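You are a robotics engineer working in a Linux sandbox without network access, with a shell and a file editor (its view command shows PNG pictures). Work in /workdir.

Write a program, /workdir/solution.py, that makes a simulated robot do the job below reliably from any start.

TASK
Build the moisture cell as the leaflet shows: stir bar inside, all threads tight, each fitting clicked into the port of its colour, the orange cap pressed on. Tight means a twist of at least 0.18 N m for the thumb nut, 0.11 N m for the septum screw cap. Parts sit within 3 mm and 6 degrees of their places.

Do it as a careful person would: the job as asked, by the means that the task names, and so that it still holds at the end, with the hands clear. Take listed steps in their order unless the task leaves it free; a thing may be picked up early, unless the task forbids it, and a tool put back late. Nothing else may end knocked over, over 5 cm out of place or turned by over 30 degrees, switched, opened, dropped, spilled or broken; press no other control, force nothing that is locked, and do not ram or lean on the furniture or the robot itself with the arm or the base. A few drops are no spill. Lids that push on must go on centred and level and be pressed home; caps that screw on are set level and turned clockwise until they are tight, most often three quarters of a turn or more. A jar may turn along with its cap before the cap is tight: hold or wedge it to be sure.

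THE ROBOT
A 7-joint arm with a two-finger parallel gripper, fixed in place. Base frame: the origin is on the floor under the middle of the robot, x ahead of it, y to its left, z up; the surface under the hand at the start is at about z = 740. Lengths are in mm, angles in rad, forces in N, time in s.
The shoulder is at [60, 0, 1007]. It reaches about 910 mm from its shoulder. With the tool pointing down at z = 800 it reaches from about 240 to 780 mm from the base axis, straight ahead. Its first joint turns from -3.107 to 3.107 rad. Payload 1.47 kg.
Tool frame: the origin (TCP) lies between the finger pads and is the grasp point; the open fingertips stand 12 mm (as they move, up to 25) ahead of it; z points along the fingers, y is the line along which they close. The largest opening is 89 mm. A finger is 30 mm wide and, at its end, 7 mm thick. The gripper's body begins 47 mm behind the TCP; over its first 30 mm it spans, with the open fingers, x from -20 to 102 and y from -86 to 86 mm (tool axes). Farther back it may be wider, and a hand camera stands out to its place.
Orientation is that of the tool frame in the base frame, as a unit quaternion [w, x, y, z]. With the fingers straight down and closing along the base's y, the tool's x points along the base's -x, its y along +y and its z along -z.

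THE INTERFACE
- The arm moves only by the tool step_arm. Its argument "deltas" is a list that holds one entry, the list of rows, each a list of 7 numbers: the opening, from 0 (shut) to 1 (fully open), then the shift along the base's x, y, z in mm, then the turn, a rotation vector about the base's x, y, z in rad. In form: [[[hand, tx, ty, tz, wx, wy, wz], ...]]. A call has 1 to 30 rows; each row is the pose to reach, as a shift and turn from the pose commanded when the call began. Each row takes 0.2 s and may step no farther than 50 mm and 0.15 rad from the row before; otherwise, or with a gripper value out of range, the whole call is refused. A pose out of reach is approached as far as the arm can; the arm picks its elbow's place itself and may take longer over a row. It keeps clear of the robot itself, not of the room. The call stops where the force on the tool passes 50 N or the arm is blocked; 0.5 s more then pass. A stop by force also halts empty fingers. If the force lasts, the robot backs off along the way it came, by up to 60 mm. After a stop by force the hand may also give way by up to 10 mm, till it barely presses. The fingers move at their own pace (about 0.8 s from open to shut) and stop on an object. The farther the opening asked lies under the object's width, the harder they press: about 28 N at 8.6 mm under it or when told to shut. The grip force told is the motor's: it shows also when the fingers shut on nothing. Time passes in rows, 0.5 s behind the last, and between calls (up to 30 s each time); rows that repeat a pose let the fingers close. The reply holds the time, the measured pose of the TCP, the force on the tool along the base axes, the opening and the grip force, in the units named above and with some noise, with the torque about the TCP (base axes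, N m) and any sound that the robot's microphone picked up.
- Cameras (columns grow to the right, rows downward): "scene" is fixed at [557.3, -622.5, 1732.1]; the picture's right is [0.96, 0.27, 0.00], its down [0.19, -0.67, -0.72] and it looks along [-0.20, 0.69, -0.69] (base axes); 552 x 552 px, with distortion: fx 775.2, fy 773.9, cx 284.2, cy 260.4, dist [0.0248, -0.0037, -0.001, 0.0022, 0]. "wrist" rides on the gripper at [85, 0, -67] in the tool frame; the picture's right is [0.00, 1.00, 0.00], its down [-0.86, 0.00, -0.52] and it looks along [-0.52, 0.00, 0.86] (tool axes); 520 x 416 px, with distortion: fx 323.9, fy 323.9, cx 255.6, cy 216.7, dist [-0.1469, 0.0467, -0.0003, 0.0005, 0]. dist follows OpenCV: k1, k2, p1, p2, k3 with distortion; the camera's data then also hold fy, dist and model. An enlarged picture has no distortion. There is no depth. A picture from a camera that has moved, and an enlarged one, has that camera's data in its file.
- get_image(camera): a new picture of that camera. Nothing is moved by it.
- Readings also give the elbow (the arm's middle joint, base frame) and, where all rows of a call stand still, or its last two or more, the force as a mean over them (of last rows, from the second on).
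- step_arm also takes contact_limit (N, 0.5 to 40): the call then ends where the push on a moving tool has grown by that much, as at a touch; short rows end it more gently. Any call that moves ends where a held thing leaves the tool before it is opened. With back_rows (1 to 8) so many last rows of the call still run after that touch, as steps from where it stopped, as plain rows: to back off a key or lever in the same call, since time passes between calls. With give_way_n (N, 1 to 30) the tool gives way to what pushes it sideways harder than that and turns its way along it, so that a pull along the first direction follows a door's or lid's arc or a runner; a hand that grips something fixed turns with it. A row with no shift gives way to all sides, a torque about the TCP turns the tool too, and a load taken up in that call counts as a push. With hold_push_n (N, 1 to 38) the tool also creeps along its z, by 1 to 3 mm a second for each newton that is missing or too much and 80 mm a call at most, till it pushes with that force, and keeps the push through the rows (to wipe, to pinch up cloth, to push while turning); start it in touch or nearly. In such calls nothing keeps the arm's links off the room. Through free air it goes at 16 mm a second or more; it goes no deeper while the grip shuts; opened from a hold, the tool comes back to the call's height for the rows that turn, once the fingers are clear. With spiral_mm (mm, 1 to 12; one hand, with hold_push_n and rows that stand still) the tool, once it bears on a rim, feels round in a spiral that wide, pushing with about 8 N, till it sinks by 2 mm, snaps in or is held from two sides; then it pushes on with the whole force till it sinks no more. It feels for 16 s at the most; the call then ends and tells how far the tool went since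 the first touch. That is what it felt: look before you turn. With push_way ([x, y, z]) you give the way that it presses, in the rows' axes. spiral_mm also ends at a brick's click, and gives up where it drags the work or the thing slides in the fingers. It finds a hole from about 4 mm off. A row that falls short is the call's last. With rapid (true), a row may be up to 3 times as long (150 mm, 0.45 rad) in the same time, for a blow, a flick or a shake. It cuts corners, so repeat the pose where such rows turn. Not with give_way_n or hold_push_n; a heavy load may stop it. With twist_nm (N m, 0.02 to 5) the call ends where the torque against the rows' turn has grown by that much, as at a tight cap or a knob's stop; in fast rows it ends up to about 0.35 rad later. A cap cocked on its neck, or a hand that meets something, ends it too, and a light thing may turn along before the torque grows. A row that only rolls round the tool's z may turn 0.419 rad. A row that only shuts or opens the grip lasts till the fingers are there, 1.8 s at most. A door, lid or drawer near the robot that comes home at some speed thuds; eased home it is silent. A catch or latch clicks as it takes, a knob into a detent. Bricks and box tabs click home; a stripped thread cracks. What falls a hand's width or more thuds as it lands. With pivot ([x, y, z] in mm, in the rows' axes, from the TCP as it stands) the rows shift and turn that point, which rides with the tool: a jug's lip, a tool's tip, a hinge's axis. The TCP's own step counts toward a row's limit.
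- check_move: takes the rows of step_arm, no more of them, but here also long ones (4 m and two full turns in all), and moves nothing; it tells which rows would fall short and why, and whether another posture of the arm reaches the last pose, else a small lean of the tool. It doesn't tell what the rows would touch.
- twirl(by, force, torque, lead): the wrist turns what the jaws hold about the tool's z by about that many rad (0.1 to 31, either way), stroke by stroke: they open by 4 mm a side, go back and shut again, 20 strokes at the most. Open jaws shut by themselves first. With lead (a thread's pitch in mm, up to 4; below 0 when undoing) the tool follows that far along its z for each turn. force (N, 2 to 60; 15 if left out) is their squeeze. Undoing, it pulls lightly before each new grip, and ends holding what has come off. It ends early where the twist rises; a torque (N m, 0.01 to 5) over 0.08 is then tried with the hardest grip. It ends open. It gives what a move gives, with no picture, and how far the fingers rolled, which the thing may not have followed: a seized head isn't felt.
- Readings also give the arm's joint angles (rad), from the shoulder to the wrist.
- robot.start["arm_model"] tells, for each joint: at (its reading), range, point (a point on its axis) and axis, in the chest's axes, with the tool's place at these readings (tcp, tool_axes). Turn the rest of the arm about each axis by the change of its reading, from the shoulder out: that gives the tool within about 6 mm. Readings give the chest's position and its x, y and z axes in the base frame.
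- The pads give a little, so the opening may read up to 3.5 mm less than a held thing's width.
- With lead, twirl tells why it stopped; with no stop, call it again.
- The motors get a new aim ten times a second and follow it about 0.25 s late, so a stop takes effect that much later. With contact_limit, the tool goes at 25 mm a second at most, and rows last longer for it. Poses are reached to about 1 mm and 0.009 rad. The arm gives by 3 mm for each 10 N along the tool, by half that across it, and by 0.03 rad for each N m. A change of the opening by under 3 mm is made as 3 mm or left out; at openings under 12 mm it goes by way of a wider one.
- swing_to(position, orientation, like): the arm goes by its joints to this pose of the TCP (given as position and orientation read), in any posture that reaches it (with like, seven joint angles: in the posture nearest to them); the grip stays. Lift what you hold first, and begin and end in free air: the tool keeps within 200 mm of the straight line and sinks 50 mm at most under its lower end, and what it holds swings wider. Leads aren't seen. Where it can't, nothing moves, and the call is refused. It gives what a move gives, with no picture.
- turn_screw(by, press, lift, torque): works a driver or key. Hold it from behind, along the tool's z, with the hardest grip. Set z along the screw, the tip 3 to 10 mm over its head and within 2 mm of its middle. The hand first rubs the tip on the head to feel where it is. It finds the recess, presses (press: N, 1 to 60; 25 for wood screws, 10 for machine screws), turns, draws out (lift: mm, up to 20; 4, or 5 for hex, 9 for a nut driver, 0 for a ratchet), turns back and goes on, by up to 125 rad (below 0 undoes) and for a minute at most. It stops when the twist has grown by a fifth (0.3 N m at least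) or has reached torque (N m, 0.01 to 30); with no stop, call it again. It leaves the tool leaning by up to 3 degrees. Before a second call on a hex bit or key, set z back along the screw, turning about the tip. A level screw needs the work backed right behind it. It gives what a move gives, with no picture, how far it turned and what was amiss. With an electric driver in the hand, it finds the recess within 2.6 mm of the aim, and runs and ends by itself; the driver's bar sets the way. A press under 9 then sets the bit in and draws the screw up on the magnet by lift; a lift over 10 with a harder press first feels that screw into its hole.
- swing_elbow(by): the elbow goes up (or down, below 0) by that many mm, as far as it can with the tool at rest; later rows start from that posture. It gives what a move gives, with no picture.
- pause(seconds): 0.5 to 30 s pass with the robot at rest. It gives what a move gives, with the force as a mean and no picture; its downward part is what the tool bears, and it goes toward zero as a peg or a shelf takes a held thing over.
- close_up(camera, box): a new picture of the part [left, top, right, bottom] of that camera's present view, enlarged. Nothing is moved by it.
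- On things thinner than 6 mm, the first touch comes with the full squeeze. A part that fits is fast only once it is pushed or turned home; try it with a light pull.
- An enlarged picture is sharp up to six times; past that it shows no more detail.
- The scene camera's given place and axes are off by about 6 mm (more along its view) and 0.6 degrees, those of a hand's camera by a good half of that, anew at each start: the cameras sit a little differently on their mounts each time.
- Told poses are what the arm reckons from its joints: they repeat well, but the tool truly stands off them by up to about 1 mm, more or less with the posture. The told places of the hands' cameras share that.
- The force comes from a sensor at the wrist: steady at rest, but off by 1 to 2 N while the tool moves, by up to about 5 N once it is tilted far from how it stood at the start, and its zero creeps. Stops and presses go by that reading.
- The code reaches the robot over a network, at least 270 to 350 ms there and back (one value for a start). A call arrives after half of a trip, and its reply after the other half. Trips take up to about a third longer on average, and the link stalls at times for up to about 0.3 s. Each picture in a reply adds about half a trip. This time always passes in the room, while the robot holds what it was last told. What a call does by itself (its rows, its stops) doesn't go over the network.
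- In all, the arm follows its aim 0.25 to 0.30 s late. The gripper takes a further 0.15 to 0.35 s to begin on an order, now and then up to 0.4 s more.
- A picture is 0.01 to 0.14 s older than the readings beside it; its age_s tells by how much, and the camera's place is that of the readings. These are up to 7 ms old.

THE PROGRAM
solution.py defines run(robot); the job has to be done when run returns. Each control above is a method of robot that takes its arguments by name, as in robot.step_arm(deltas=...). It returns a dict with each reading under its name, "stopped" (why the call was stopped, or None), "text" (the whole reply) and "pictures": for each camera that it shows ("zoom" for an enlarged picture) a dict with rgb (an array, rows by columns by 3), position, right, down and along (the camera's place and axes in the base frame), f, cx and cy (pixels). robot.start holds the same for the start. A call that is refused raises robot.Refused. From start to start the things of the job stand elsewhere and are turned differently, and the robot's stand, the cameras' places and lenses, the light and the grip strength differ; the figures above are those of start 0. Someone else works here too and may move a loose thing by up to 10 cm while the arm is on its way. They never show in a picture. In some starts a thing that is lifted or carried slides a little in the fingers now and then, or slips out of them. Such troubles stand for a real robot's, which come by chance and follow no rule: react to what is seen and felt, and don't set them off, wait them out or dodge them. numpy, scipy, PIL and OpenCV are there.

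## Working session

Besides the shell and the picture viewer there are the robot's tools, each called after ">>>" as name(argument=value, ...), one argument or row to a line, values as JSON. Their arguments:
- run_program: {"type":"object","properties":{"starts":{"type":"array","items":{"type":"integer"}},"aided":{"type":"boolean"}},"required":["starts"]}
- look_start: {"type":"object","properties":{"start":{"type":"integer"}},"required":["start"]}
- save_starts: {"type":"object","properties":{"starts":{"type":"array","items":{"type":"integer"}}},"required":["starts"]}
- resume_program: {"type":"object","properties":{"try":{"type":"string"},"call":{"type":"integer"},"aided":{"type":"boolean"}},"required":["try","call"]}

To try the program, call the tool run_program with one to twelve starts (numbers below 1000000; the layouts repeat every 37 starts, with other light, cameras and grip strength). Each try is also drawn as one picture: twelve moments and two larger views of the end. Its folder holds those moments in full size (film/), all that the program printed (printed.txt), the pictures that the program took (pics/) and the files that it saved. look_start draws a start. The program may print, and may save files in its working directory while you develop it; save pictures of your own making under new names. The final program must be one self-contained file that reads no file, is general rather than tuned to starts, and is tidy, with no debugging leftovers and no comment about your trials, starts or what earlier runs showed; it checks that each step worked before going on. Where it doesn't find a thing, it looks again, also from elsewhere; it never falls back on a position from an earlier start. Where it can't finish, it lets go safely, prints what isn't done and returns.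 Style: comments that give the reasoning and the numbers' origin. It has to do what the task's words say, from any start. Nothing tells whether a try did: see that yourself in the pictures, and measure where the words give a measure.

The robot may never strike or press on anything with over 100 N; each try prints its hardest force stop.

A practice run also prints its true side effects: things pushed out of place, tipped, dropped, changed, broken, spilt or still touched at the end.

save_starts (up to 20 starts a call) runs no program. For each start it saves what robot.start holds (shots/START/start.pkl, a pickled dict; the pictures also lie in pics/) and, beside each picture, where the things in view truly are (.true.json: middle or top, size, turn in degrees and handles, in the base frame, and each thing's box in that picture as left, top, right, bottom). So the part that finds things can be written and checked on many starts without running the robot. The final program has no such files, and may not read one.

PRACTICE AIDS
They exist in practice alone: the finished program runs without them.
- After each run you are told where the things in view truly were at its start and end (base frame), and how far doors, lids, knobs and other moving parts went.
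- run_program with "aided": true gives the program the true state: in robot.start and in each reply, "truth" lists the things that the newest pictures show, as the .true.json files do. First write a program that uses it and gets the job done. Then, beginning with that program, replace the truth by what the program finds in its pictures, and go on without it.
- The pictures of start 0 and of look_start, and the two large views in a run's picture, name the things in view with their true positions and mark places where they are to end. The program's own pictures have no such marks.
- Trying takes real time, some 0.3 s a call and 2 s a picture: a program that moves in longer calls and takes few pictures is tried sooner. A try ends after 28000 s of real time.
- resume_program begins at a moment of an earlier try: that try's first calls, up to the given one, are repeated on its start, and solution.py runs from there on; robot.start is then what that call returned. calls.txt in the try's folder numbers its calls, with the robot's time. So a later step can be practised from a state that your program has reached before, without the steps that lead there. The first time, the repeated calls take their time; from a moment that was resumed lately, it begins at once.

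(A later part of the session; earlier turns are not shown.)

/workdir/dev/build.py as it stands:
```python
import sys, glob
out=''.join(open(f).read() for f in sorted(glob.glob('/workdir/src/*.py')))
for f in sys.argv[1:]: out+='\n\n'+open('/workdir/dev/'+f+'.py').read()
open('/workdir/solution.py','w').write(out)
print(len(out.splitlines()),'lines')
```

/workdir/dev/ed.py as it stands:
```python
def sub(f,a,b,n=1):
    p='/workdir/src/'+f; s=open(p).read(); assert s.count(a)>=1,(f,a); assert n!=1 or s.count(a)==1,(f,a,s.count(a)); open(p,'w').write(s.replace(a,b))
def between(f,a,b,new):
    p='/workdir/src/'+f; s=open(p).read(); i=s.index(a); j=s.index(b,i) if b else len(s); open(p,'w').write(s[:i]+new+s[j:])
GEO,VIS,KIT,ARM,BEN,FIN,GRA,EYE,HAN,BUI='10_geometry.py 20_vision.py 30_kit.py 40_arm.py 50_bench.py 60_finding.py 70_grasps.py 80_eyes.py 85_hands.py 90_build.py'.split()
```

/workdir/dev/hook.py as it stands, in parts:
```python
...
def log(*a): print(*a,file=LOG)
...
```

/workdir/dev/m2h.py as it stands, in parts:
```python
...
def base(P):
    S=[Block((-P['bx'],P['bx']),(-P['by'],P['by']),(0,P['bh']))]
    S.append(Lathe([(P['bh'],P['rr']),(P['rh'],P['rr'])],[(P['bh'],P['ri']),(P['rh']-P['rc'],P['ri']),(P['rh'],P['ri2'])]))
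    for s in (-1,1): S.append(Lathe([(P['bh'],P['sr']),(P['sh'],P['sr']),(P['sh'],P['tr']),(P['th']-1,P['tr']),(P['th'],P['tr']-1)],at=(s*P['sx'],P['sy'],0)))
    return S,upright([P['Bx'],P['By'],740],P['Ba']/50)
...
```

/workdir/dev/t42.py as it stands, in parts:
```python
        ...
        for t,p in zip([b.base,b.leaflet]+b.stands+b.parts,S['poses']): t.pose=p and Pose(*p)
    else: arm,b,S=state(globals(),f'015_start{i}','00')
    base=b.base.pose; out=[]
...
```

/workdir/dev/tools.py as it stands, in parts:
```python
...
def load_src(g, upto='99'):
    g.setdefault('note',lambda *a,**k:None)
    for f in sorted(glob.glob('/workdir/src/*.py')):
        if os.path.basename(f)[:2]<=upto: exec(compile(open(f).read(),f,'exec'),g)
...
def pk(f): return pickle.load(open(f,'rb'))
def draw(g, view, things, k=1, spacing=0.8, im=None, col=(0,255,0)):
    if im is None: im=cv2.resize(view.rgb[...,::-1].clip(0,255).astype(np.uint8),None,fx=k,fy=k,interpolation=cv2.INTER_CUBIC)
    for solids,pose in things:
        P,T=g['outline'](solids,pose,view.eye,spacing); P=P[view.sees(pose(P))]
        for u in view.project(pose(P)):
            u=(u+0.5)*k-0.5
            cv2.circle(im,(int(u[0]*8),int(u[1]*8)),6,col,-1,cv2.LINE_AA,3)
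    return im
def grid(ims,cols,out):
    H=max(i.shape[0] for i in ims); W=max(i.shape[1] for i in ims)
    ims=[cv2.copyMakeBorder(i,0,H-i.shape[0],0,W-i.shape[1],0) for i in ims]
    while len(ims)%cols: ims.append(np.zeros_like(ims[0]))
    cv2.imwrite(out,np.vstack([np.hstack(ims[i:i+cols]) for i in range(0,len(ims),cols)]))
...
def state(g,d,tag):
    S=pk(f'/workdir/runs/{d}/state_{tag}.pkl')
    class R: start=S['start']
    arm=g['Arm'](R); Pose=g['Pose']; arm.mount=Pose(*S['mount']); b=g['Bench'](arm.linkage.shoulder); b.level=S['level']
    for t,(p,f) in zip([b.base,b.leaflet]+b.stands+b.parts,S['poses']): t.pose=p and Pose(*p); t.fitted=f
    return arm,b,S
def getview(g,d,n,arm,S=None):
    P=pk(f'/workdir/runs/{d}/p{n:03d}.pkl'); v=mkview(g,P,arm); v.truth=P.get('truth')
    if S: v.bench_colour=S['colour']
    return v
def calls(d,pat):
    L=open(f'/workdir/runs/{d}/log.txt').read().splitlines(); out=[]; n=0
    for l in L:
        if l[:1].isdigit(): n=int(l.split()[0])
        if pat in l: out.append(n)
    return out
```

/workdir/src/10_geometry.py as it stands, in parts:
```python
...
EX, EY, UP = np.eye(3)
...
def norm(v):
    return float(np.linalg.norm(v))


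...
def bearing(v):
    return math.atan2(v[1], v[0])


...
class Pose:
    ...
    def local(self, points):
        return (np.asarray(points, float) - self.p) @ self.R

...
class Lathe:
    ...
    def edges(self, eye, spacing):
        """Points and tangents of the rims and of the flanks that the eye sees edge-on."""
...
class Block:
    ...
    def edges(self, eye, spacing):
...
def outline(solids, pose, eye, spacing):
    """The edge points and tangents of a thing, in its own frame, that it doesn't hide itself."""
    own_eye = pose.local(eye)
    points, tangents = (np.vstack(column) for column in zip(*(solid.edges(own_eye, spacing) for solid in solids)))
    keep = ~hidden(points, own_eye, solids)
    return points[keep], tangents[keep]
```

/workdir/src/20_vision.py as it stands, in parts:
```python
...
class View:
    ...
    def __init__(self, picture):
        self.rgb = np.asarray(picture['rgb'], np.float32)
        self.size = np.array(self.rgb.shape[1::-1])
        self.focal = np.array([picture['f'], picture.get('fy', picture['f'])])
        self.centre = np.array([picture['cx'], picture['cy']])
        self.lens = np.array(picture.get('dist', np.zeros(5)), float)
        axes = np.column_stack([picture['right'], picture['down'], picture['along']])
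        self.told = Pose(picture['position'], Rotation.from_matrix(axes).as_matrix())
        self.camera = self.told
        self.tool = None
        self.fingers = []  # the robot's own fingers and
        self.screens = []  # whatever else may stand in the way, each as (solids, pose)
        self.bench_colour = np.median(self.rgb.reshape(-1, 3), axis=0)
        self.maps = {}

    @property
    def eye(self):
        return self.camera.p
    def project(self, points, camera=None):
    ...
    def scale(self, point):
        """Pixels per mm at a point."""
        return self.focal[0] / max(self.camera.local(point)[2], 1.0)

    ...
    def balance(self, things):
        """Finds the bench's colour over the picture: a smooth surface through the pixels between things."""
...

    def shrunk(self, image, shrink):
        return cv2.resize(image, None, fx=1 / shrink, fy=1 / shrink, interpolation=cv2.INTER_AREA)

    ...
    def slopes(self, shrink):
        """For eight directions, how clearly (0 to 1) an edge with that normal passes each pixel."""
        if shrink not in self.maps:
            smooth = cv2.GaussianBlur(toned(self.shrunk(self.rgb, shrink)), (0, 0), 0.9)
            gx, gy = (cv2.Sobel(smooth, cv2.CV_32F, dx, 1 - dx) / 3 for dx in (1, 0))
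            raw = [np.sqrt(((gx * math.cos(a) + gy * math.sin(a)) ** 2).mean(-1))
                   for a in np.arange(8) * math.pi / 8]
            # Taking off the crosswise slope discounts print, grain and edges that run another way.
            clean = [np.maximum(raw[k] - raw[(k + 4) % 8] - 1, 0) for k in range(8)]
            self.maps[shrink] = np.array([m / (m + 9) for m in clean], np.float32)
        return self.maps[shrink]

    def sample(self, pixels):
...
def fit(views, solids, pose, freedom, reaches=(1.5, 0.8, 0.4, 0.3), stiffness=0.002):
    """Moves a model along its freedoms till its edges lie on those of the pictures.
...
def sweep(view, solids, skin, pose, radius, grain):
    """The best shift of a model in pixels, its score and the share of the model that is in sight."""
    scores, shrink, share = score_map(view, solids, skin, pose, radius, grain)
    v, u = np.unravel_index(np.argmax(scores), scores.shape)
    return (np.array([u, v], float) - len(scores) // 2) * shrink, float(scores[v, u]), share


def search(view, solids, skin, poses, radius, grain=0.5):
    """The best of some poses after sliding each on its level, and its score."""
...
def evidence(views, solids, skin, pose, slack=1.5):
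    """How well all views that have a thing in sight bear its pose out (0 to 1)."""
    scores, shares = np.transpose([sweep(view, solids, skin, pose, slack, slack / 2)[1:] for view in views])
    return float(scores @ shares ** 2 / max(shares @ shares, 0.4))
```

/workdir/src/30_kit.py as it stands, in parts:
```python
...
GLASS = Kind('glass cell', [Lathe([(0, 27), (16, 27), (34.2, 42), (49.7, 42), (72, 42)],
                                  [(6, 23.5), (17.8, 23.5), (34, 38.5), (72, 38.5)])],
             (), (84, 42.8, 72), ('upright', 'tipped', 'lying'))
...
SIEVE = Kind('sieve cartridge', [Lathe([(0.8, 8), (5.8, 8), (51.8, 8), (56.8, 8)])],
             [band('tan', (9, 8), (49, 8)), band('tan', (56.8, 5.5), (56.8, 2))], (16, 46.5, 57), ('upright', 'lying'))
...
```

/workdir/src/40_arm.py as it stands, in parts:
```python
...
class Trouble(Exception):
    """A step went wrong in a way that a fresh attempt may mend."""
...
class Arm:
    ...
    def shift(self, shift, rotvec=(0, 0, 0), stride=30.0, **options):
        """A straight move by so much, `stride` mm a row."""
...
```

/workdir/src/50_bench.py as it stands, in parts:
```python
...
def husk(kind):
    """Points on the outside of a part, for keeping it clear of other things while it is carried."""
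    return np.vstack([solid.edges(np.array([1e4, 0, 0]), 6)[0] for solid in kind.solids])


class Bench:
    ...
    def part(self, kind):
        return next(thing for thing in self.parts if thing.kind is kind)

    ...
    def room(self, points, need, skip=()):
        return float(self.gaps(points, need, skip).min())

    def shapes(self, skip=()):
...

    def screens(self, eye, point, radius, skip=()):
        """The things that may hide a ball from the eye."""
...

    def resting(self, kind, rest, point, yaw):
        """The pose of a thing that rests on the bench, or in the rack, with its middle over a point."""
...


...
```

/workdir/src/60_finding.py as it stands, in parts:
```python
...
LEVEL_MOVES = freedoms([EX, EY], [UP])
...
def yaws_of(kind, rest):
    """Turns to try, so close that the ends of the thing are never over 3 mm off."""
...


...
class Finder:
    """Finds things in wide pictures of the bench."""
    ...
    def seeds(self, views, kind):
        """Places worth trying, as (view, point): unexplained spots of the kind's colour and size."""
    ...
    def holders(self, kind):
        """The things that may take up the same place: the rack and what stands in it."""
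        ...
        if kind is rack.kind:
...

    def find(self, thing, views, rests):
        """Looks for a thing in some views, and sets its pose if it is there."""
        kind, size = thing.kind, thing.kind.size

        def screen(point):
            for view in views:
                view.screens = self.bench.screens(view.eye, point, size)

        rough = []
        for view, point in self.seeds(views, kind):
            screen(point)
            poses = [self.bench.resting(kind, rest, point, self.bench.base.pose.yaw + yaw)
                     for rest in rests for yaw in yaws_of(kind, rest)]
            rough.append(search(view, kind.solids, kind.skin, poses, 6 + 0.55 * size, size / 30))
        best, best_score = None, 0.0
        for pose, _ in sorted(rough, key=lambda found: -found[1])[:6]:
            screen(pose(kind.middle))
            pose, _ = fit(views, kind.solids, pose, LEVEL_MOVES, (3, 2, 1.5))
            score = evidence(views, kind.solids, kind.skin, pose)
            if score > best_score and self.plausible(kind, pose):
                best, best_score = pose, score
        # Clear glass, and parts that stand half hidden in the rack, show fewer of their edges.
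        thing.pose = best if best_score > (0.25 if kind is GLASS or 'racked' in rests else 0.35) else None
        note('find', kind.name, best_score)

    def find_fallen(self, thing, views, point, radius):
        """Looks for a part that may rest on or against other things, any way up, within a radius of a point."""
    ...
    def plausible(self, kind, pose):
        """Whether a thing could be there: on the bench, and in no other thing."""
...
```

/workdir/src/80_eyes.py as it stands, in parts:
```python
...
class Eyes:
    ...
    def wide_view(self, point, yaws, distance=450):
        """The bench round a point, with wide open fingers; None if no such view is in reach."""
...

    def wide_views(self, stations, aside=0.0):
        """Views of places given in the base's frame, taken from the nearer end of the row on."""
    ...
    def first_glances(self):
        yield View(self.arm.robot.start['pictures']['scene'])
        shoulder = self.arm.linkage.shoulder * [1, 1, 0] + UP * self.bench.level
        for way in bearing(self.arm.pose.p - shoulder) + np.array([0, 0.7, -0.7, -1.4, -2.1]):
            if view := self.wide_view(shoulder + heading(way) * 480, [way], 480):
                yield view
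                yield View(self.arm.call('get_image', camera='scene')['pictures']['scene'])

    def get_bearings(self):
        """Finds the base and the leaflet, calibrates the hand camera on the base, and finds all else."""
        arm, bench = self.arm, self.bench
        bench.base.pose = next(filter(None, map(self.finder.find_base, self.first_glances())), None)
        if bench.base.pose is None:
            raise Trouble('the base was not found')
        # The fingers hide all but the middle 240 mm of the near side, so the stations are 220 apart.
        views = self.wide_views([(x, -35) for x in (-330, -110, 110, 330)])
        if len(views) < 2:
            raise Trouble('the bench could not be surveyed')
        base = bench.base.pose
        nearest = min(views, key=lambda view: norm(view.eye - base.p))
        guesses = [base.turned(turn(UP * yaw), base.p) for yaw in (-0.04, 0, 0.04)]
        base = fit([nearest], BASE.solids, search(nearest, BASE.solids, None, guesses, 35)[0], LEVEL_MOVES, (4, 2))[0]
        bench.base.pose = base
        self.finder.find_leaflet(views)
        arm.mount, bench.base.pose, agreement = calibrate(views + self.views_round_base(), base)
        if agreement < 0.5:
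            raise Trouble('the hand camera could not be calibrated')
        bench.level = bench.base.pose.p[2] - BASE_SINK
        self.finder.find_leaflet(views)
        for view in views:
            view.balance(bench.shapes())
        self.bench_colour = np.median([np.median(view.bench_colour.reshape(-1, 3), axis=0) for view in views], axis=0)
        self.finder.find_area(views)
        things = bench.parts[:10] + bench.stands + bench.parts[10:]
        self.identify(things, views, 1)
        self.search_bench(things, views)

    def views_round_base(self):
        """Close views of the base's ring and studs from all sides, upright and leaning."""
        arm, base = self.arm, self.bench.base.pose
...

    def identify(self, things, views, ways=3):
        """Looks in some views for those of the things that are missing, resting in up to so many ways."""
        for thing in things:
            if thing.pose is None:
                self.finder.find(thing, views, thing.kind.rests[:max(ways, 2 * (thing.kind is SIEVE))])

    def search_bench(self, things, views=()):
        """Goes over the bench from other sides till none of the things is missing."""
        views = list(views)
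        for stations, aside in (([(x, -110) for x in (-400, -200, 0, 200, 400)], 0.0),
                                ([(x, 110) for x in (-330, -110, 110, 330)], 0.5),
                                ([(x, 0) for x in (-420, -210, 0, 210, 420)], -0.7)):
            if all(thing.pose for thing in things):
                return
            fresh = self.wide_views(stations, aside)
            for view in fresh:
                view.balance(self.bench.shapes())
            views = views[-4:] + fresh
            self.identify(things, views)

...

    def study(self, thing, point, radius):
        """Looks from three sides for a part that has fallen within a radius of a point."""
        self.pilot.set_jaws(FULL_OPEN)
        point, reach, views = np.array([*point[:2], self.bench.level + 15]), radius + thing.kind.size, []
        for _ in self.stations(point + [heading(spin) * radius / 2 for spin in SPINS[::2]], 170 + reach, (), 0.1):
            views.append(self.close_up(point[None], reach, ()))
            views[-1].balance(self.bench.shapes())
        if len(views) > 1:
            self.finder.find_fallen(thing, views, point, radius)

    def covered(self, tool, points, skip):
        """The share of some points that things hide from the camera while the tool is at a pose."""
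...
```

```bash
cd /workdir; grep "^#" runs/018_start15/log.txt | cut -c1-220 | head -30; ls runs/018_start15 | head -50; cd dev; cat ov.py
```

```text
# find glass cell 0.43
## STUDY 47 glass cell 10 [358.5252744152785, 478.240541749237, 755.2374324812006] 30
# fallen glass cell 0.11 (array([356.96, 474.31, 785.08]), array([ 0.77, -0.55,  0.32]))
## took 4
## RESULT 47 glass cell at [-134.37   15.32   38.72] tilt 66 | truth (array([-42.53, 162.76,  -0.46]), 66)
# plan glass cell (np.float64(2.3861113914422414), np.float64(0.040362248065264075), array([ 0.83,  0.  , -0.56]), array([ 6. ,  0. , 55.8]))
# inspect glass cell [ -2.74 -11.66   0.  ] 0.04 0.06
# find glass cell 0.19
## STUDY 62 glass cell 10 [358.5252744152785, 478.240541749237, 755.2374324812006] 70
# fallen glass cell 0.0 None
## took 3
# find glass cell 0.0
# find glass cell 0.0
# find glass cell 0.23
# TROUBLE the glass cell was not found
# find glass cell 0.0
# find glass cell 0.0
# find glass cell 0.0
# TROUBLE the glass cell was not found
# find glass cell 0.0
# find glass cell 0.0
# find glass cell 0.0
calls.txt
film
film.png
log.txt
o051.png
p040.pkl
p043.pkl
p045.pkl
p047.pkl
p051.pkl
p055.pkl
p058.pkl
p060.pkl
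p062.pkl
p065.pkl
p068.pkl
p071.pkl
p074.pkl
p077.pkl
p080.pkl
p083.pkl
p086.pkl
p089.pkl
p093.pkl
p096.pkl
p099.pkl
p102.pkl
p105.pkl
p108.pkl
p111.pkl
p114.pkl
p117.pkl
p120.pkl
p123.pkl
p126.pkl
p129.pkl
p132.pkl
p135.pkl
p138.pkl
p141.pkl
p145.pkl
p148.pkl
p151.pkl
p154.pkl
p157.pkl
p160.pkl
p163.pkl
p166.pkl
p169.pkl
p173.pkl
import sys,glob,cv2,os
from tools import grid
# ov.py folder [first last] | files
fs=[]
for a in sys.argv[1:]:
    d,_,r=a.partition(':'); allf=sorted(glob.glob(f'/workdir/runs/{d}/o*.png'))
    if r:
        for x in r.split(','):
            lo,_,hi=x.partition('-'); fs+=[f for f in allf if int(lo)<=int(os.path.basename(f)[1:-4])<=int(hi or lo)]
    else: fs+=allf
ims=[]
for f in fs:
    im=cv2.imread(f); im=cv2.resize(im,(480,384),interpolation=cv2.INTER_AREA); cv2.putText(im,f.split('/')[-2][4:]+' '+os.path.basename(f)[1:-4],(4,16),0,0.55,(0,0,255),2); ims.append(im)
grid(ims,min(4,len(ims)),'/workdir/v/a.png')
```

```bash
cd /workdir/dev; cat > pv.py <<'E'
import sys
from tools import *
d=sys.argv[1]; ims=[]
for n in sys.argv[2].split(','):
    im=np.ascontiguousarray(np.asarray(pk(f'/workdir/runs/{d}/p{int(n):03d}.pkl')['rgb'])[...,::-1]); cv2.putText(im,n,(4,16),0,0.55,(0,0,255),2); ims.append(im)
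grid(ims,min(3,len(ims)),'/workdir/v/a.png')
E
python pv.py 018_start15 40,43,55,58,60,62
```

```text
(no output)
```

View /workdir/v/a.png

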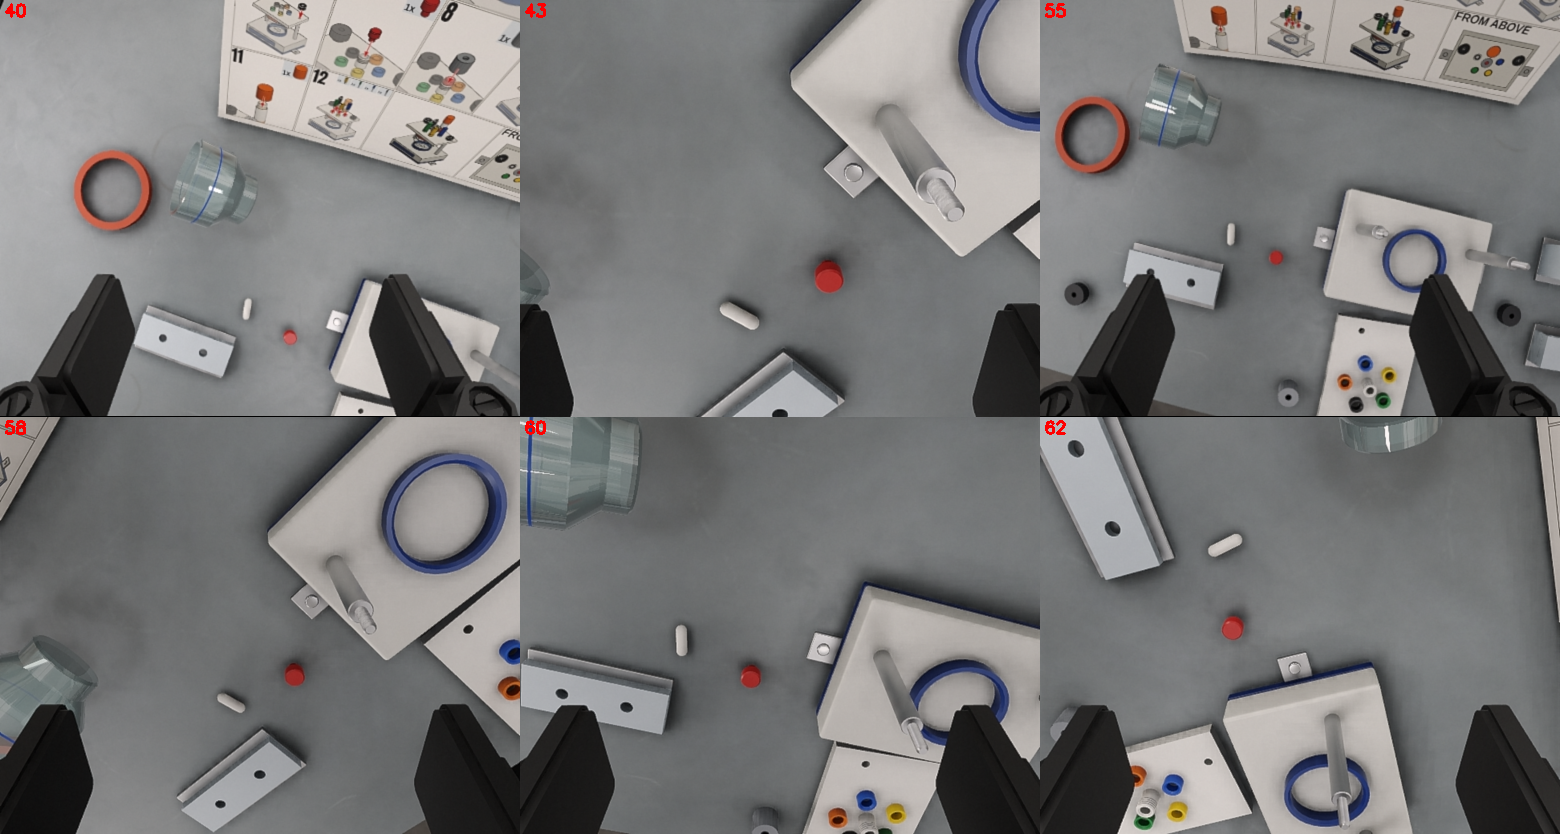

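```bash
cd /workdir/dev; cat > t43.py <<'E'
from tools import *
load_src(globals())
arm,b,S=state(globals(),'015_start15','00')
f=Finder(b); f.area=S['area']; t=b.part(GLASS); t.pose=None; kind=GLASS
ims=[]
for n in (40,55):
    v=getview(globals(),'018_start15',n,arm); v.balance(b.shapes()); size=kind.size
    tr=[x for x in v.truth if x['name']=='glass cell'][0]; print(tr)
    rough=[]
    for view,point in f.seeds([v],kind):
        view.screens=b.screens(view.eye,point,size)
        poses=[b.resting(kind,rest,point,yaw) for rest in kind.rests for yaw in yaws_of(kind,rest)]
        p,s=search(view,kind.solids,kind.skin,poses,6+.55*size,size/30)
        q,sh=fit([v],kind.solids,p,LEVEL_MOVES,(3,2,1.5))
        print(point,p(kind.middle),p.axis,round(s,2),'fit',round(sh,2),round(evidence([v],kind.solids,kind.skin,q),2),sweep(v,kind.solids,None,q,1.5,.75)[1:],f.plausible(kind,q),b.room(q(husk(kind)),0))
        if norm(p(kind.middle)-tr['centre'])<15: good=q
    v.screens=[]; ims.append(draw(globals(),v,[(kind.solids,good)],2,2))
grid(ims,2,'/workdir/v/a.png')
E
python t43.py
```

```text
{'name': 'glass cell', 'centre': [316.0, 641.0, 779.0], 'size': [84.0, 84.0, 72.0], 'yaw': -69.0, 'tilt': 66, 'foot_top_z': [720.0, 838.0]}
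[312.71 636.77 812.24] [295.03 654.58 776.24] [0. 0. 1.] 0.31 fit 0.26 0.2 (0.2049437016248703, np.float64(1.0)) True 26.517560067086738
[268.12 484.81 812.24] [295.2  462.05 782.24] [-0.68  0.74  0.  ] 0.37 fit 0.27 0.26 (0.2553778886795044, np.float64(0.9597989949748744)) False -2.5289196978518547
[355.83 469.41 812.24] [381.4  456.64 779.46] [ 0.81 -0.44  0.4 ] 0.43 fit 0.16 0.16 (0.21135734021663666, np.float64(0.542713567839196)) False -17.13579215055711
[595.21 488.34 812.24] [629.19 528.25 782.24] [-0.68 -0.74  0.  ] 0.45 fit 0.45 0.13 (0.3978944718837738, np.float64(0.36455696202531646)) False -36.4969293970277Traceback (most recent call last):
  File "/workdir/dev/t43.py", line 17, in <module>
    v.screens=[]; ims.append(draw(globals(),v,[(kind.solids,good)],2,2))
                                                            ^^^^
NameError: name 'good' is not defined
```

```bash
cd /workdir/dev; cat > t43.py <<'E'
from tools import *
load_src(globals())
arm,b,S=state(globals(),'015_start15','00')
f=Finder(b); f.area=S['area']; t=b.part(GLASS); t.pose=None; kind=GLASS
ims=[]
for n in (40,55):
    v=getview(globals(),'018_start15',n,arm); v.balance(b.shapes()); size=kind.size
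    poses=[b.resting(kind,'tipped',[316,641],yaw) for yaw in yaws_of(kind,'tipped')]
    p,s=search(v,kind.solids,None,poses,6,1)
    q,sh=fit([v],kind.solids,p,LEVEL_MOVES,(3,2,1.5))
    print(q(kind.middle),q.axis,s,sh,evidence([v],kind.solids,None,q))
    im=draw(globals(),v,[(kind.solids,q)],6,2); u=(v.project(q(kind.middle))*6).astype(int); im0=draw(globals(),v,[],6)
    ims+= [x[max(u[1]-380,0):u[1]+380,u[0]-380:u[0]+380] for x in (im0,im)]
grid(ims,2,'/workdir/v/a.png')
E
python t43.py
```

```text
[315.61 640.05 779.46] [-0.64  0.65  0.4 ] 0.3010038137435913 0.5752240419387817 0.3352823853492737
[315.09 639.29 779.46] [-0.64  0.66  0.4 ] 0.3460768759250641 0.7003790140151978 0.3921075165271759
```

View /workdir/v/a.png

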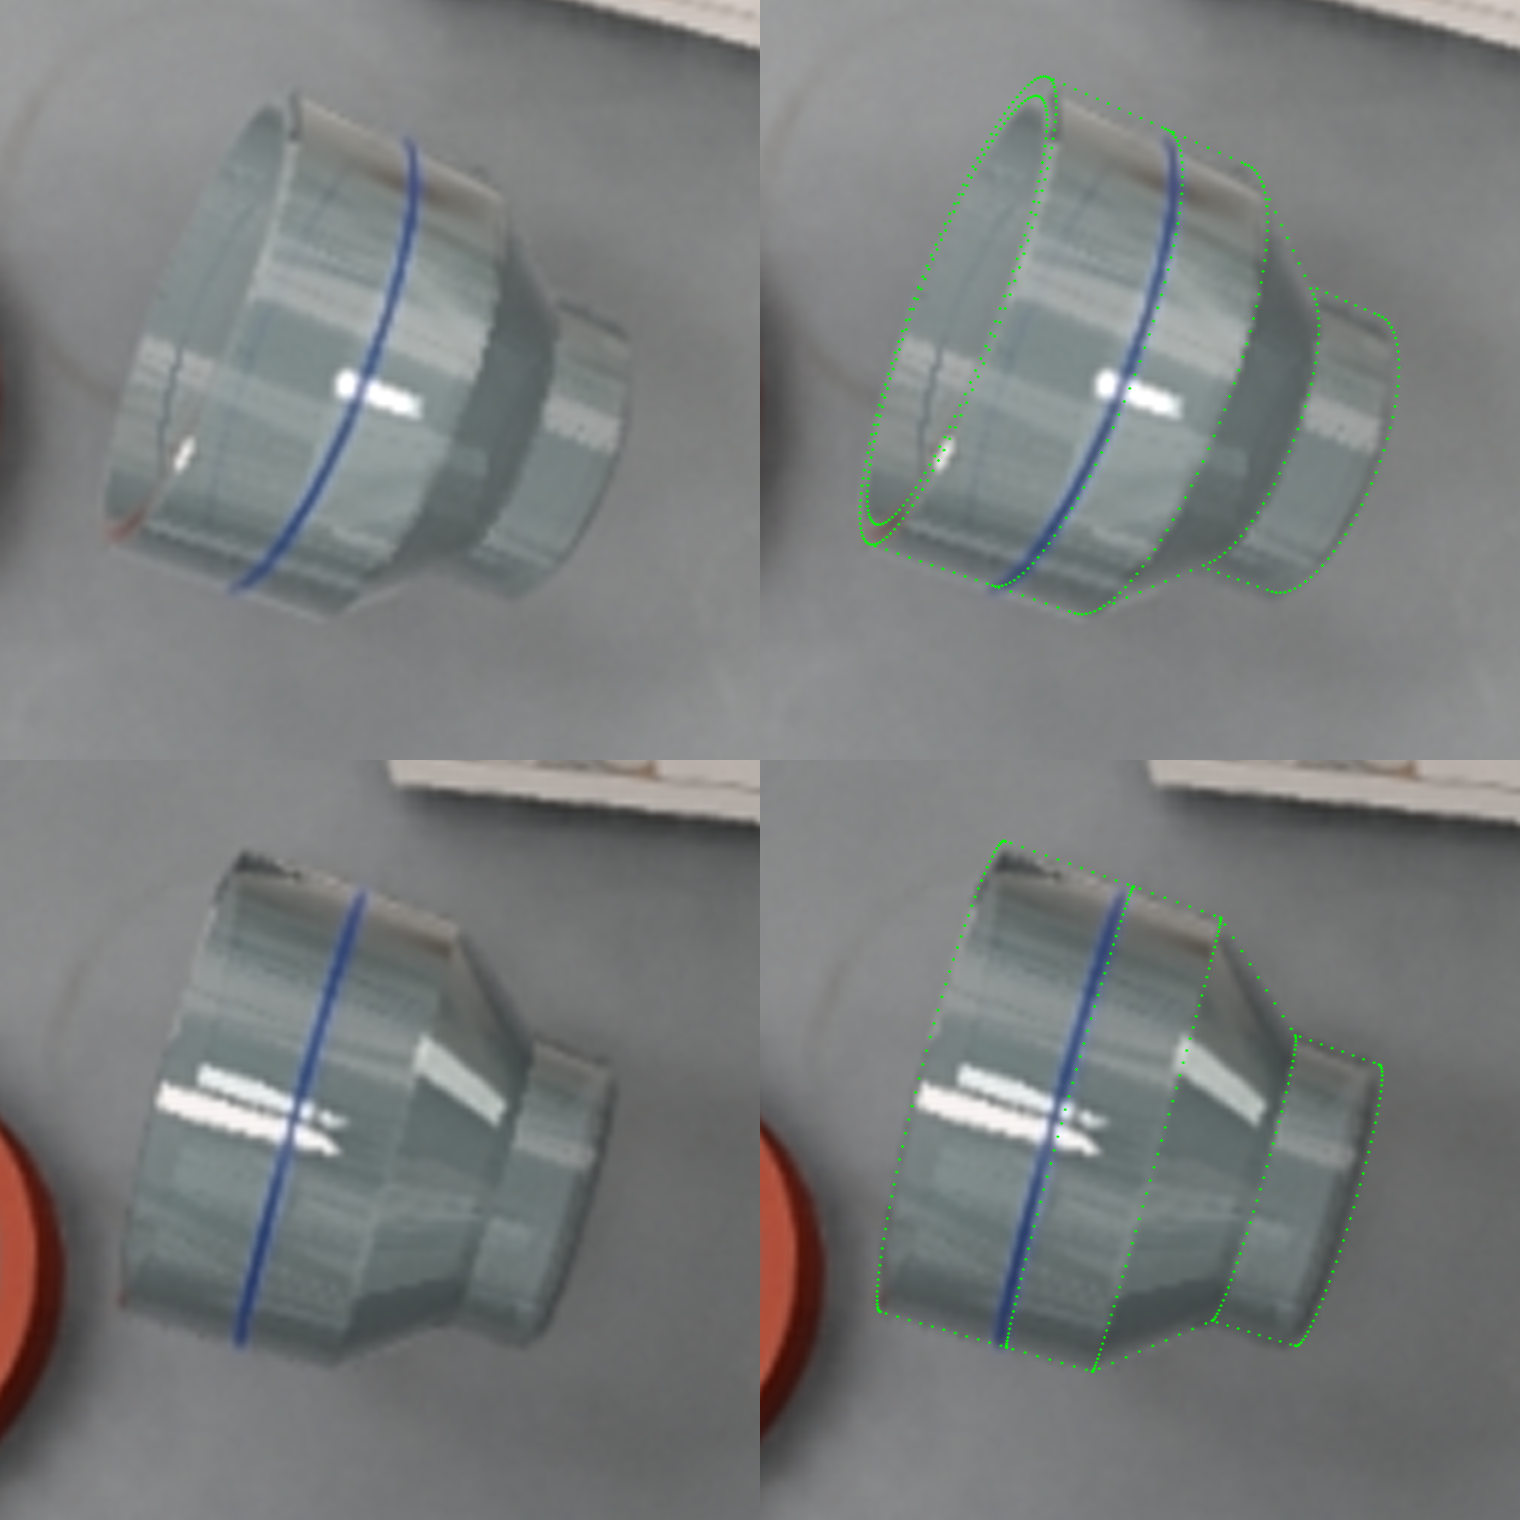

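```bash
cd /workdir/dev; python - <<'E'
from ed import *
sub(VIS,'''        self.maps = {}

''','''        self.maps = {}
        self.explained = None  # a mask of the edges that belong to known things

''')
sub(VIS,'''    def shrunk(self''','''    def discount(self, things):
        """Blanks the fingers and the edges of known things, so that no other model is matched to them."""
        self.explained = self.covered(self.fingers, 1).astype(np.uint8)
        for solids, pose in things:
            if self.camera.local(pose.p)[2] > 50:
                points, tangents = outline(solids, pose, self.eye, 4)
                dashes = self.project(pose(points[:, None] + tangents[:, None] * [[-2.5], [2.5]]))
                cv2.polylines(self.explained, np.round(dashes).astype(np.int32), False, 1, round(1 + 2 * self.scale(pose.p)))
        self.maps = {key: image for key, image in self.maps.items() if key[0] != 'slopes'}

    def shrunk(self''')
sub(VIS,'''        if shrink not in self.maps:
''','''        if ('slopes', shrink) not in self.maps:
''')
sub(VIS,'''            self.maps[shrink] = np.array([m / (m + 9) for m in clean], np.float32)
        return self.maps[shrink]
''','''            maps = np.array([m / (m + 9) for m in clean], np.float32)
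            if self.explained is not None:
                maps *= 1 - cv2.dilate(self.shrunk(self.explained, shrink), np.ones((3, 3)))
            self.maps['slopes', shrink] = maps
        return self.maps['slopes', shrink]
''')
sub(FIN,'''        rough = []
        for view, point in self.seeds(views, kind):''','''        for view in views:
            view.discount(self.bench.shapes(self.holders(kind)))
        rough = []
        for view, point in self.seeds(views, kind):''')
sub(FIN,'''        for view in views:
            view.screens = []
        rough = []''','''        for view in views:
            view.discount(bench.shapes(self.holders(kind)))
            view.screens = []
        rough = []''')
E
cat > t44.py <<'E'
from tools import *
NOTES=[]
def note(*a,**k): NOTES.append(a)
load_src(globals())
if sys.argv[1]=='g':
  arm,b,S=state(globals(),'015_start15','00')
  f=Finder(b); f.area=S['area']; t=b.part(GLASS)
  for n in (40,55):
    t.pose=None; v=getview(globals(),'018_start15',n,arm); v.balance(b.shapes()); f.find(t,[v],GLASS.rests); print(NOTES[-1],t.pose and (t.middle,t.pose.axis))
else:
 for i in map(int,sys.argv[1:]):
    d=f'015_start{i}'; arm,b,S=state(globals(),d,'00'); f=Finder(b); f.area=S['area']
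    things=b.parts[:10]+b.stands+b.parts[10:]; old={t:t.pose and t.middle for t in things}
    for t in things: t.pose=None
    views=[getview(globals(),d,n,arm) for n in calls(d,' get_image')[:4]]
    for v in views: v.balance(b.shapes())
    NOTES.clear(); t0=time.time()
    for t in things: f.find(t,views,t.kind.rests[:max(1,2*(t.kind is SIEVE))])
    was=[float(l.split()[-1]) for l in open(f'/workdir/runs/{d}/log.txt') if l.startswith('# find')][:19]
    print(i,'%.0fs'%(time.time()-t0),' '.join('%s %.2f%s'%(n[1][:3]+n[1][-2:],n[2],'(%+.2f)'%(n[2]-w) if abs(n[2]-w)>.04 else '') for n,w in zip(NOTES,was)))
    print('   bad:',[t.kind.name for t in things if (t.pose is None)!=(old[t] is None) or t.pose and min(norm(t.middle-o) for u,o in old.items() if o is not None and u.kind is t.kind)>2],flush=True)
E
python t44.py g; (python t44.py 1 5 6 8 9 11 > /tmp/a1.txt 2>&1 &); python t44.py 12 13 14 15 16 17; sleep 5; cat /tmp/a1.txt
```

```text
('find', 'glass cell', 0.3322336971759796) (array([315.66, 640.15, 779.46]), array([-0.65,  0.65,  0.4 ]))
('find', 'glass cell', 0.19616419076919556) None
12 27s lidid 0.50 seang 0.80 drabe 0.34 dosip 0.37 elede 0.45 porer 0.58 drybe 0.57 oraap 0.66 siege 0.59 sepum 0.51(-0.07) racck 0.59 stond 0.60 sepnd 0.56 siend 0.41 glall 0.42 thuut 0.70 thuut 0.62(-0.08) sepap 0.67 stiar 0.49
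   bad: []
13 24s lidid 0.55 seang 0.79 drabe 0.43 dosip 0.52 elede 0.50 porer 0.56 drybe 0.51 oraap 0.73 siege 0.54 sepum 0.70 racck 0.60 stond 0.59 sepnd 0.57 siend 0.45 glall 0.41 thuut 0.67(-0.08) thuut 0.63(-0.10) sepap 0.67(-0.05) stiar 0.62
   bad: []
14 28s lidid 0.63 seang 0.80 drabe 0.39 dosip 0.44 elede 0.47 porer 0.56 drybe 0.58 oraap 0.74 siege 0.53(-0.05) sepum 0.71 racck 0.57 stond 0.62 sepnd 0.61 siend 0.39 glall 0.43 thuut 0.77 thuut 0.74 sepap 0.69 stiar 0.53
   bad: []
15 26s lidid 0.59 seang 0.80 drabe 0.39 dosip 0.43 elede 0.45(-0.05) porer 0.53 drybe 0.64 oraap 0.58(-0.04) siege 0.55(-0.04) sepum 0.65 racck 0.61 stond 0.64 sepnd 0.61 siend 0.45 glall 0.45 thuut 0.80 thuut 0.72(-0.05) sepap 0.72 stiar 0.49
   bad: []
16 28s lidid 0.66(-0.05) seang 0.81 drabe 0.41 dosip 0.47 elede 0.44 porer 0.52 drybe 0.54 oraap 0.77 siege 0.67 sepum 0.69 racck 0.59(+0.04) stond 0.67 sepnd 0.60 siend 0.44 glall 0.47 thuut 0.77 thuut 0.67 sepap 0.77 stiar 0.57
   bad: ['rack']
17 26s lidid 0.64 seang 0.81 drabe 0.41 dosip 0.55 elede 0.51 porer 0.55 drybe 0.53 oraap 0.67(-0.04) siege 0.66 sepum 0.69 racck 0.56 stond 0.63 sepnd 0.61 siend 0.45 glall 0.41 thuut 0.75 thuut 0.68 sepap 0.74 stiar 0.51(-0.12)
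   bad: []
1 26s lidid 0.61 seang 0.81 drabe 0.51 dosip 0.52 elede 0.53 porer 0.34(-0.14) drybe 0.52 oraap 0.77 siege 0.64 sepum 0.69 racck 0.65 stond 0.61 sepnd 0.62 siend 0.38(-0.06) glall 0.50 thuut 0.76 thuut 0.75 sepap 0.72 stiar 0.66
   bad: ['port stopper']
5 26s lidid 0.61 seang 0.80 drabe 0.42 dosip 0.63 elede 0.48 porer 0.55 drybe 0.52 oraap 0.67(-0.07) siege 0.45(-0.16) sepum 0.54(-0.14) racck 0.61 stond 0.62 sepnd 0.60 siend 0.45 glall 0.48(-0.05) thuut 0.76 thuut 0.75 sepap 0.71 stiar 0.54
   bad: []
6 26s lidid 0.46(-0.04) seang 0.75 drabe 0.39 dosip 0.50 elede 0.43 porer 0.53 drybe 0.42(-0.07) oraap 0.70(-0.05) siege 0.48 sepum 0.62 racck 0.59 stond 0.63 sepnd 0.59 siend 0.43 glall 0.39 thuut 0.72 thuut 0.72 sepap 0.68 stiar 0.56
   bad: []
8 27s lidid 0.53 seang 0.79 drabe 0.44 dosip 0.52 elede 0.55 porer 0.52 drybe 0.48 oraap 0.72 siege 0.48(-0.05) sepum 0.66 racck 0.62 stond 0.62 sepnd 0.57 siend 0.42 glall 0.43 thuut 0.72 thuut 0.67 sepap 0.72 stiar 0.51
   bad: []
9 26s lidid 0.60 seang 0.81 drabe 0.40 dosip 0.46 elede 0.49 porer 0.62 drybe 0.58 oraap 0.76 siege 0.59(-0.07) sepum 0.73 racck 0.61 stond 0.65 sepnd 0.63 siend 0.48 glall 0.42 thuut 0.73(-0.05) thuut 0.71 sepap 0.53(-0.14) stiar 0.70
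   bad: []
11 27s lidid 0.39 seang 0.78 drabe 0.34 dosip 0.43 elede 0.43 porer 0.43(-0.09) drybe 0.53 oraap 0.70 siege 0.43(-0.13) sepum 0.68 racck 0.55 stond 0.61 sepnd 0.58 siend 0.44 glall 0.42 thuut 0.76 thuut 0.70 sepap 0.60(-0.05) stiar 0.53
   bad: []
```

```bash
cd /workdir/dev; python - <<'E'
from ed import *
between(FIN,'''        for view in views:
            view.discount(self.bench.shapes(self.holders(kind)))''','    def find_fallen(','''        for view in views:
            view.discount(self.bench.shapes(self.holders(kind)))
        rough = []
        for (view, point), rest in itertools.product(self.seeds(views, kind), rests):
            screen(point)
            poses = [self.bench.resting(kind, rest, point, self.bench.base.pose.yaw + yaw) for yaw in yaws_of(kind, rest)]
            rough.append(search(view, kind.solids, kind.skin, poses, 6 + 0.55 * size, size / 30))
        best, best_score = None, 0.15
        for pose, _ in sorted(rough, key=lambda found: -found[1])[:4 + 2 * len(rests)]:
            screen(pose(kind.middle))
            pose, _ = fit(views, kind.solids, pose, LEVEL_MOVES, (3, 2, 1.5))
            score = evidence(views, kind.solids, kind.skin, pose)
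            if score > best_score and self.plausible(kind, pose):
                best, best_score = pose, score
        if best:
            # A part that lies close to another thing has lost some edges along with that thing's.
            for view in views:
                view.discount([])
            screen(best(kind.middle))
            best_score = evidence(views, kind.solids, kind.skin, best)
        # Clear glass, and parts that stand half hidden in the rack, show fewer of their edges.
        thing.pose = best if best_score > (0.25 if kind is GLASS or 'racked' in rests else 0.35) else None
        note('find', kind.name, best_score)

''')
E
python t44.py g; cat >> t43.py <<'E'
t.pose=None
v.discount(b.shapes())
for (view,point),rest in itertools.product(f.seeds([v],kind),kind.rests):
    view.screens=b.screens(view.eye,point,size)
    p,s=search(view,kind.solids,kind.skin,[b.resting(kind,rest,point,yaw) for yaw in yaws_of(kind,rest)],6+.55*size,size/30)
    print(point,rest,p(kind.middle),p.axis,round(s,2))
E
python t43.py
```

```text
('find', 'glass cell', 0.3322336971759796) (array([315.66, 640.15, 779.46]), array([-0.65,  0.65,  0.4 ]))
('find', 'glass cell', 0.23789575695991516) None
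[315.61 640.05 779.46] [-0.64  0.65  0.4 ] 0.3010038137435913 0.5752240419387817 0.3352823853492737
[315.09 639.29 779.46] [-0.64  0.66  0.4 ] 0.3460768759250641 0.7003790140151978 0.3921075165271759
[315.32 628.77 812.24] upright [311.52 644.64 776.24] [0. 0. 1.] 0.29
[315.32 628.77 812.24] tipped [310.72 661.23 779.46] [-0.08 -0.91  0.4 ] 0.28
[315.32 628.77 812.24] lying [312.68 646.33 782.24] [-0.55 -0.84  0.  ] 0.31
[269.59 459.27 812.24] upright [228.62 476.33 776.24] [0. 0. 1.] 0.16
[269.59 459.27 812.24] tipped [299.12 446.25 779.46] [-0.62  0.67  0.4 ] 0.14
[269.59 459.27 812.24] lying [247.59 492.48 782.24] [ 0.68 -0.74  0.  ] 0.21
[158.06 365.82 812.24] upright [132.25 340.49 776.24] [0. 0. 1.] 0.08
[158.06 365.82 812.24] tipped [110.07 332.92 779.46] [-0.62 -0.67  0.4 ] 0.23
[158.06 365.82 812.24] lying [138.84 345.87 782.24] [0.68 0.74 0.  ] 0.13
[456.72 447.74 812.24] upright [418.81 440.75 776.24] [0. 0. 1.] 0.18
[456.72 447.74 812.24] tipped [451.43 418.31 779.46] [0.62 0.67 0.4 ] 0.22
[456.72 447.74 812.24] lying [478.41 482.03 782.24] [-0.68 -0.74  0.  ] 0.19
[572.08 294.48 812.24] upright [585.35 274.66 776.24] [0. 0. 1.] 0.15
[572.08 294.48 812.24] tipped [595.55 276.49 779.46] [ 0.37 -0.84  0.4 ] 0.13
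[572.08 294.48 812.24] lying [569.33 268.69 782.24] [-0.79 -0.61  0.  ] 0.15
[356.8  445.17 812.24] upright [409.59 445.04 776.24] [0. 0. 1.] 0.12
[356.8  445.17 812.24] tipped [404.35 445.49 779.46] [ 0.72 -0.56  0.4 ] 0.14
[356.8  445.17 812.24] lying [387.27 438.56 782.24] [-0.68  0.74  0.  ] 0.13
```

```bash
cd /workdir/dev; python - <<'E'
from ed import *
sub(FIN,'''        """Looks for a thing in some views, and sets its pose if it is there."""''','''        """Looks for a thing in some views, and sets its pose if it is there. Gives the likeliest pose, if any."""''')
sub(FIN,'''        note('find', kind.name, best_score)
''','''        note('find', kind.name, best_score)
        return best
''')
sub(EYE,'''        self.identify(things, views, 1)
        self.search_bench(things, views)
''','''        self.identify(things, views, 1)
        rounds = self.rounds(views)
        while not all(thing.pose for thing in things) and (views := next(rounds, None)):
            self.identify(things, views)
''')
sub(EYE,'def identify(self, things, views, ways=3):','def identify(self, things, views, ways=4):')
between(EYE,'    def search_bench(','    def study(','''    def rounds(self, views=(), point=None):
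        """Gives sets of wide views: one round a point, if there is one, then rows over the bench from other sides."""
        if point is not None:
            point = point * [1, 1, 0] + UP * self.bench.level
            if view := self.wide_view(point, bearing(point - self.arm.linkage.shoulder) + np.array([0, 0.8, -0.8]), 380):
                view.balance(self.bench.shapes())
                yield [view]
        for stations, aside in (([(x, -110) for x in (-400, -200, 0, 200, 400)], 0.0),
                                ([(x, 110) for x in (-330, -110, 110, 330)], 0.5),
                                ([(x, 0) for x in (-420, -210, 0, 210, 420)], -0.7)):
            fresh = self.wide_views(stations, aside)
            for view in fresh:
                view.balance(self.bench.shapes())
            views = [*views[-4:], *fresh]
            yield views

    def find_again(self, thing):
        """Looks for a part that isn't where it was: first round that place, then all over the bench.

        One that has fallen, or seems to be just where it was missed, may lean on something and is studied."""
        fell, likely, studied = thing in self.lost, None, []
        point, thing.pose = thing.middle if thing.pose else self.lost.get(thing), None
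        if (lift := self.bench.level + 150 - self.arm.pose.p[2]) > 0:
            self.arm.shift(UP * lift)  # well over the part, wherever it now is
        for views in self.rounds(point=point):
            hunch = self.finder.find(thing, views, thing.kind.rests)
            if thing.pose and not fell and (point is None or norm((thing.middle - point)[:2]) > 12):
                break
            likely, thing.pose = likely or thing.pose, None
            for place, radius in ((hunch and hunch(thing.kind.middle), 35), (point, 70)):
                if thing.pose is None and place is not None and not any(
                        norm((place - other)[:2]) + radius < wide + 20 for other, wide in studied):
                    studied.append((place, radius))
                    self.study(thing, place, radius)
            if thing.pose:
                break
        thing.pose = thing.pose or likely
        if thing.pose is None:
            raise Trouble(f'the {thing.kind.name} was not found')
        self.lost.pop(thing, None)

''')
E
python build.py hook y1 y5a y6
```

```text
2505 lines
```

>>> resume_program(
  try="015_start15",
  call=35,
  aided=true,
)

```text
start 15: the program ran to its end; ended at 156 s after 43 calls; force stops 0; side effects: none; picture: runs/019_start15/film.png
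truly, at the start (base frame, mm): glass cell middle [342.0, 596.0, 776.0], turned -71.0 degrees; cell stir bar middle [286.0, 503.0, 744.0], turned 146.0 degrees; seal ring middle [201.0, 697.0, 746.0], turned -30.0 degrees; cell lid middle [328.0, 265.0, 754.0], turned 48.0 degrees; septum middle [317.0, 453.0, 748.0], turned 136.0 degrees; sieve cartridge middle [434.0, 212.0, 769.0], turned -27.0 degrees; thumb nut middle [521.0, 238.0, 748.0], turned -44.0 degrees; thumb nut middle [83.0, 542.0, 748.0], turned 103.0 degrees; septum screw cap middle [242.0, 306.0, 750.0], turned -105.0 degrees; platinum electrode middle [618.0, 250.0, 798.0], turned -44.0 degrees; dosing tip middle [689.0, 181.0, 795.0], turned -44.0 degrees; drain tube middle [654.0, 216.0, 795.0], turned -44.0 degrees; port stopper middle [686.0, 58.0, 748.0], turned -70.0 degrees; drying tube middle [654.0, 137.0, 750.0], turned 101.0 degrees; drying tube cap middle [600.0, 1.0, 753.0], turned 164.0 degrees; sieve stand middle [455.0, 115.0, 753.0], turned -45.0 degrees
truly, at the end (base frame, mm): glass cell middle [444.0, 372.0, 811.0], turned -129.0 degrees; cell stir bar middle [286.0, 503.0, 744.0], turned 146.0 degrees; seal ring middle [201.0, 697.0, 746.0], turned -30.0 degrees; cell lid middle [328.0, 265.0, 754.0], turned 48.0 degrees; septum middle [317.0, 453.0, 748.0], turned 136.0 degrees; sieve cartridge middle [434.0, 212.0, 769.0], turned -27.0 degrees; thumb nut middle [521.0, 238.0, 748.0], turned -44.0 degrees; thumb nut middle [83.0, 542.0, 748.0], turned 103.0 degrees; septum screw cap middle [242.0, 306.0, 750.0], turned -105.0 degrees; platinum electrode middle [618.0, 250.0, 798.0], turned -44.0 degrees; dosing tip middle [689.0, 181.0, 795.0], turned -44.0 degrees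; drain tube middle [654.0, 216.0, 795.0], turned -44.0 degrees; port stopper middle [686.0, 58.0, 748.0], turned -70.0 degrees; drying tube middle [654.0, 137.0, 750.0], turned 101.0 degrees; drying tube cap middle [600.0, 1.0, 753.0], turned 164.0 degrees; electrode holder stand middle [654.0, 216.0, 772.0], turned -44.0 degrees
The moisture cell is built.
```

```bash
cd /workdir; grep "^#" runs/019_start15/log.txt | cut -c1-220 | head -30
```

```text
# find glass cell 0.37
## STUDY 49 glass cell 10 [315.64569116649443, 640.1365702121601, 755.2374324812006] 35
# fallen glass cell 0.54 (array([314.61, 640.47, 779.46]), array([-0.64,  0.66,  0.4 ]))
## took 4
# overlay
## RESULT 49 glass cell at [-279.95   99.31   38.72] tilt 66 | truth (array([ 1.39,  0.53, -0.46]), 66)
# plan glass cell (np.float64(2.216117610169298), np.float64(0.9046478604742733), array([ 0.92,  0.  , -0.38]), array([ 4. ,  0. , 57.8]))
# inspect glass cell [ 0.61 -1.34  0.  ] 0.5 0.37
# in hand [ 0.18 -0.01  0.19] [-0.    0.02 -0.  ] 0.58
# in hand [ 0.14 -0.1   0.18] [-0.    0.01 -0.  ] 0.58
# sight base [-0.29 -2.17 -0.02] 0.63
# touch -1.01 [ 0.2   0.    1.4  -0.03  0.04  0.03]
# sight base [-0.51  0.71 -0.02] 0.78
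# on cell glass cell [ 0.25 -0.75  0.2 ] [0.43 0.33 0.23 0.17 0.21]
```

```bash
cd /workdir/dev; python build.py hook y1 y5a y5b; cp -r ../src /tmp/src_019
```

```text
2522 lines
```

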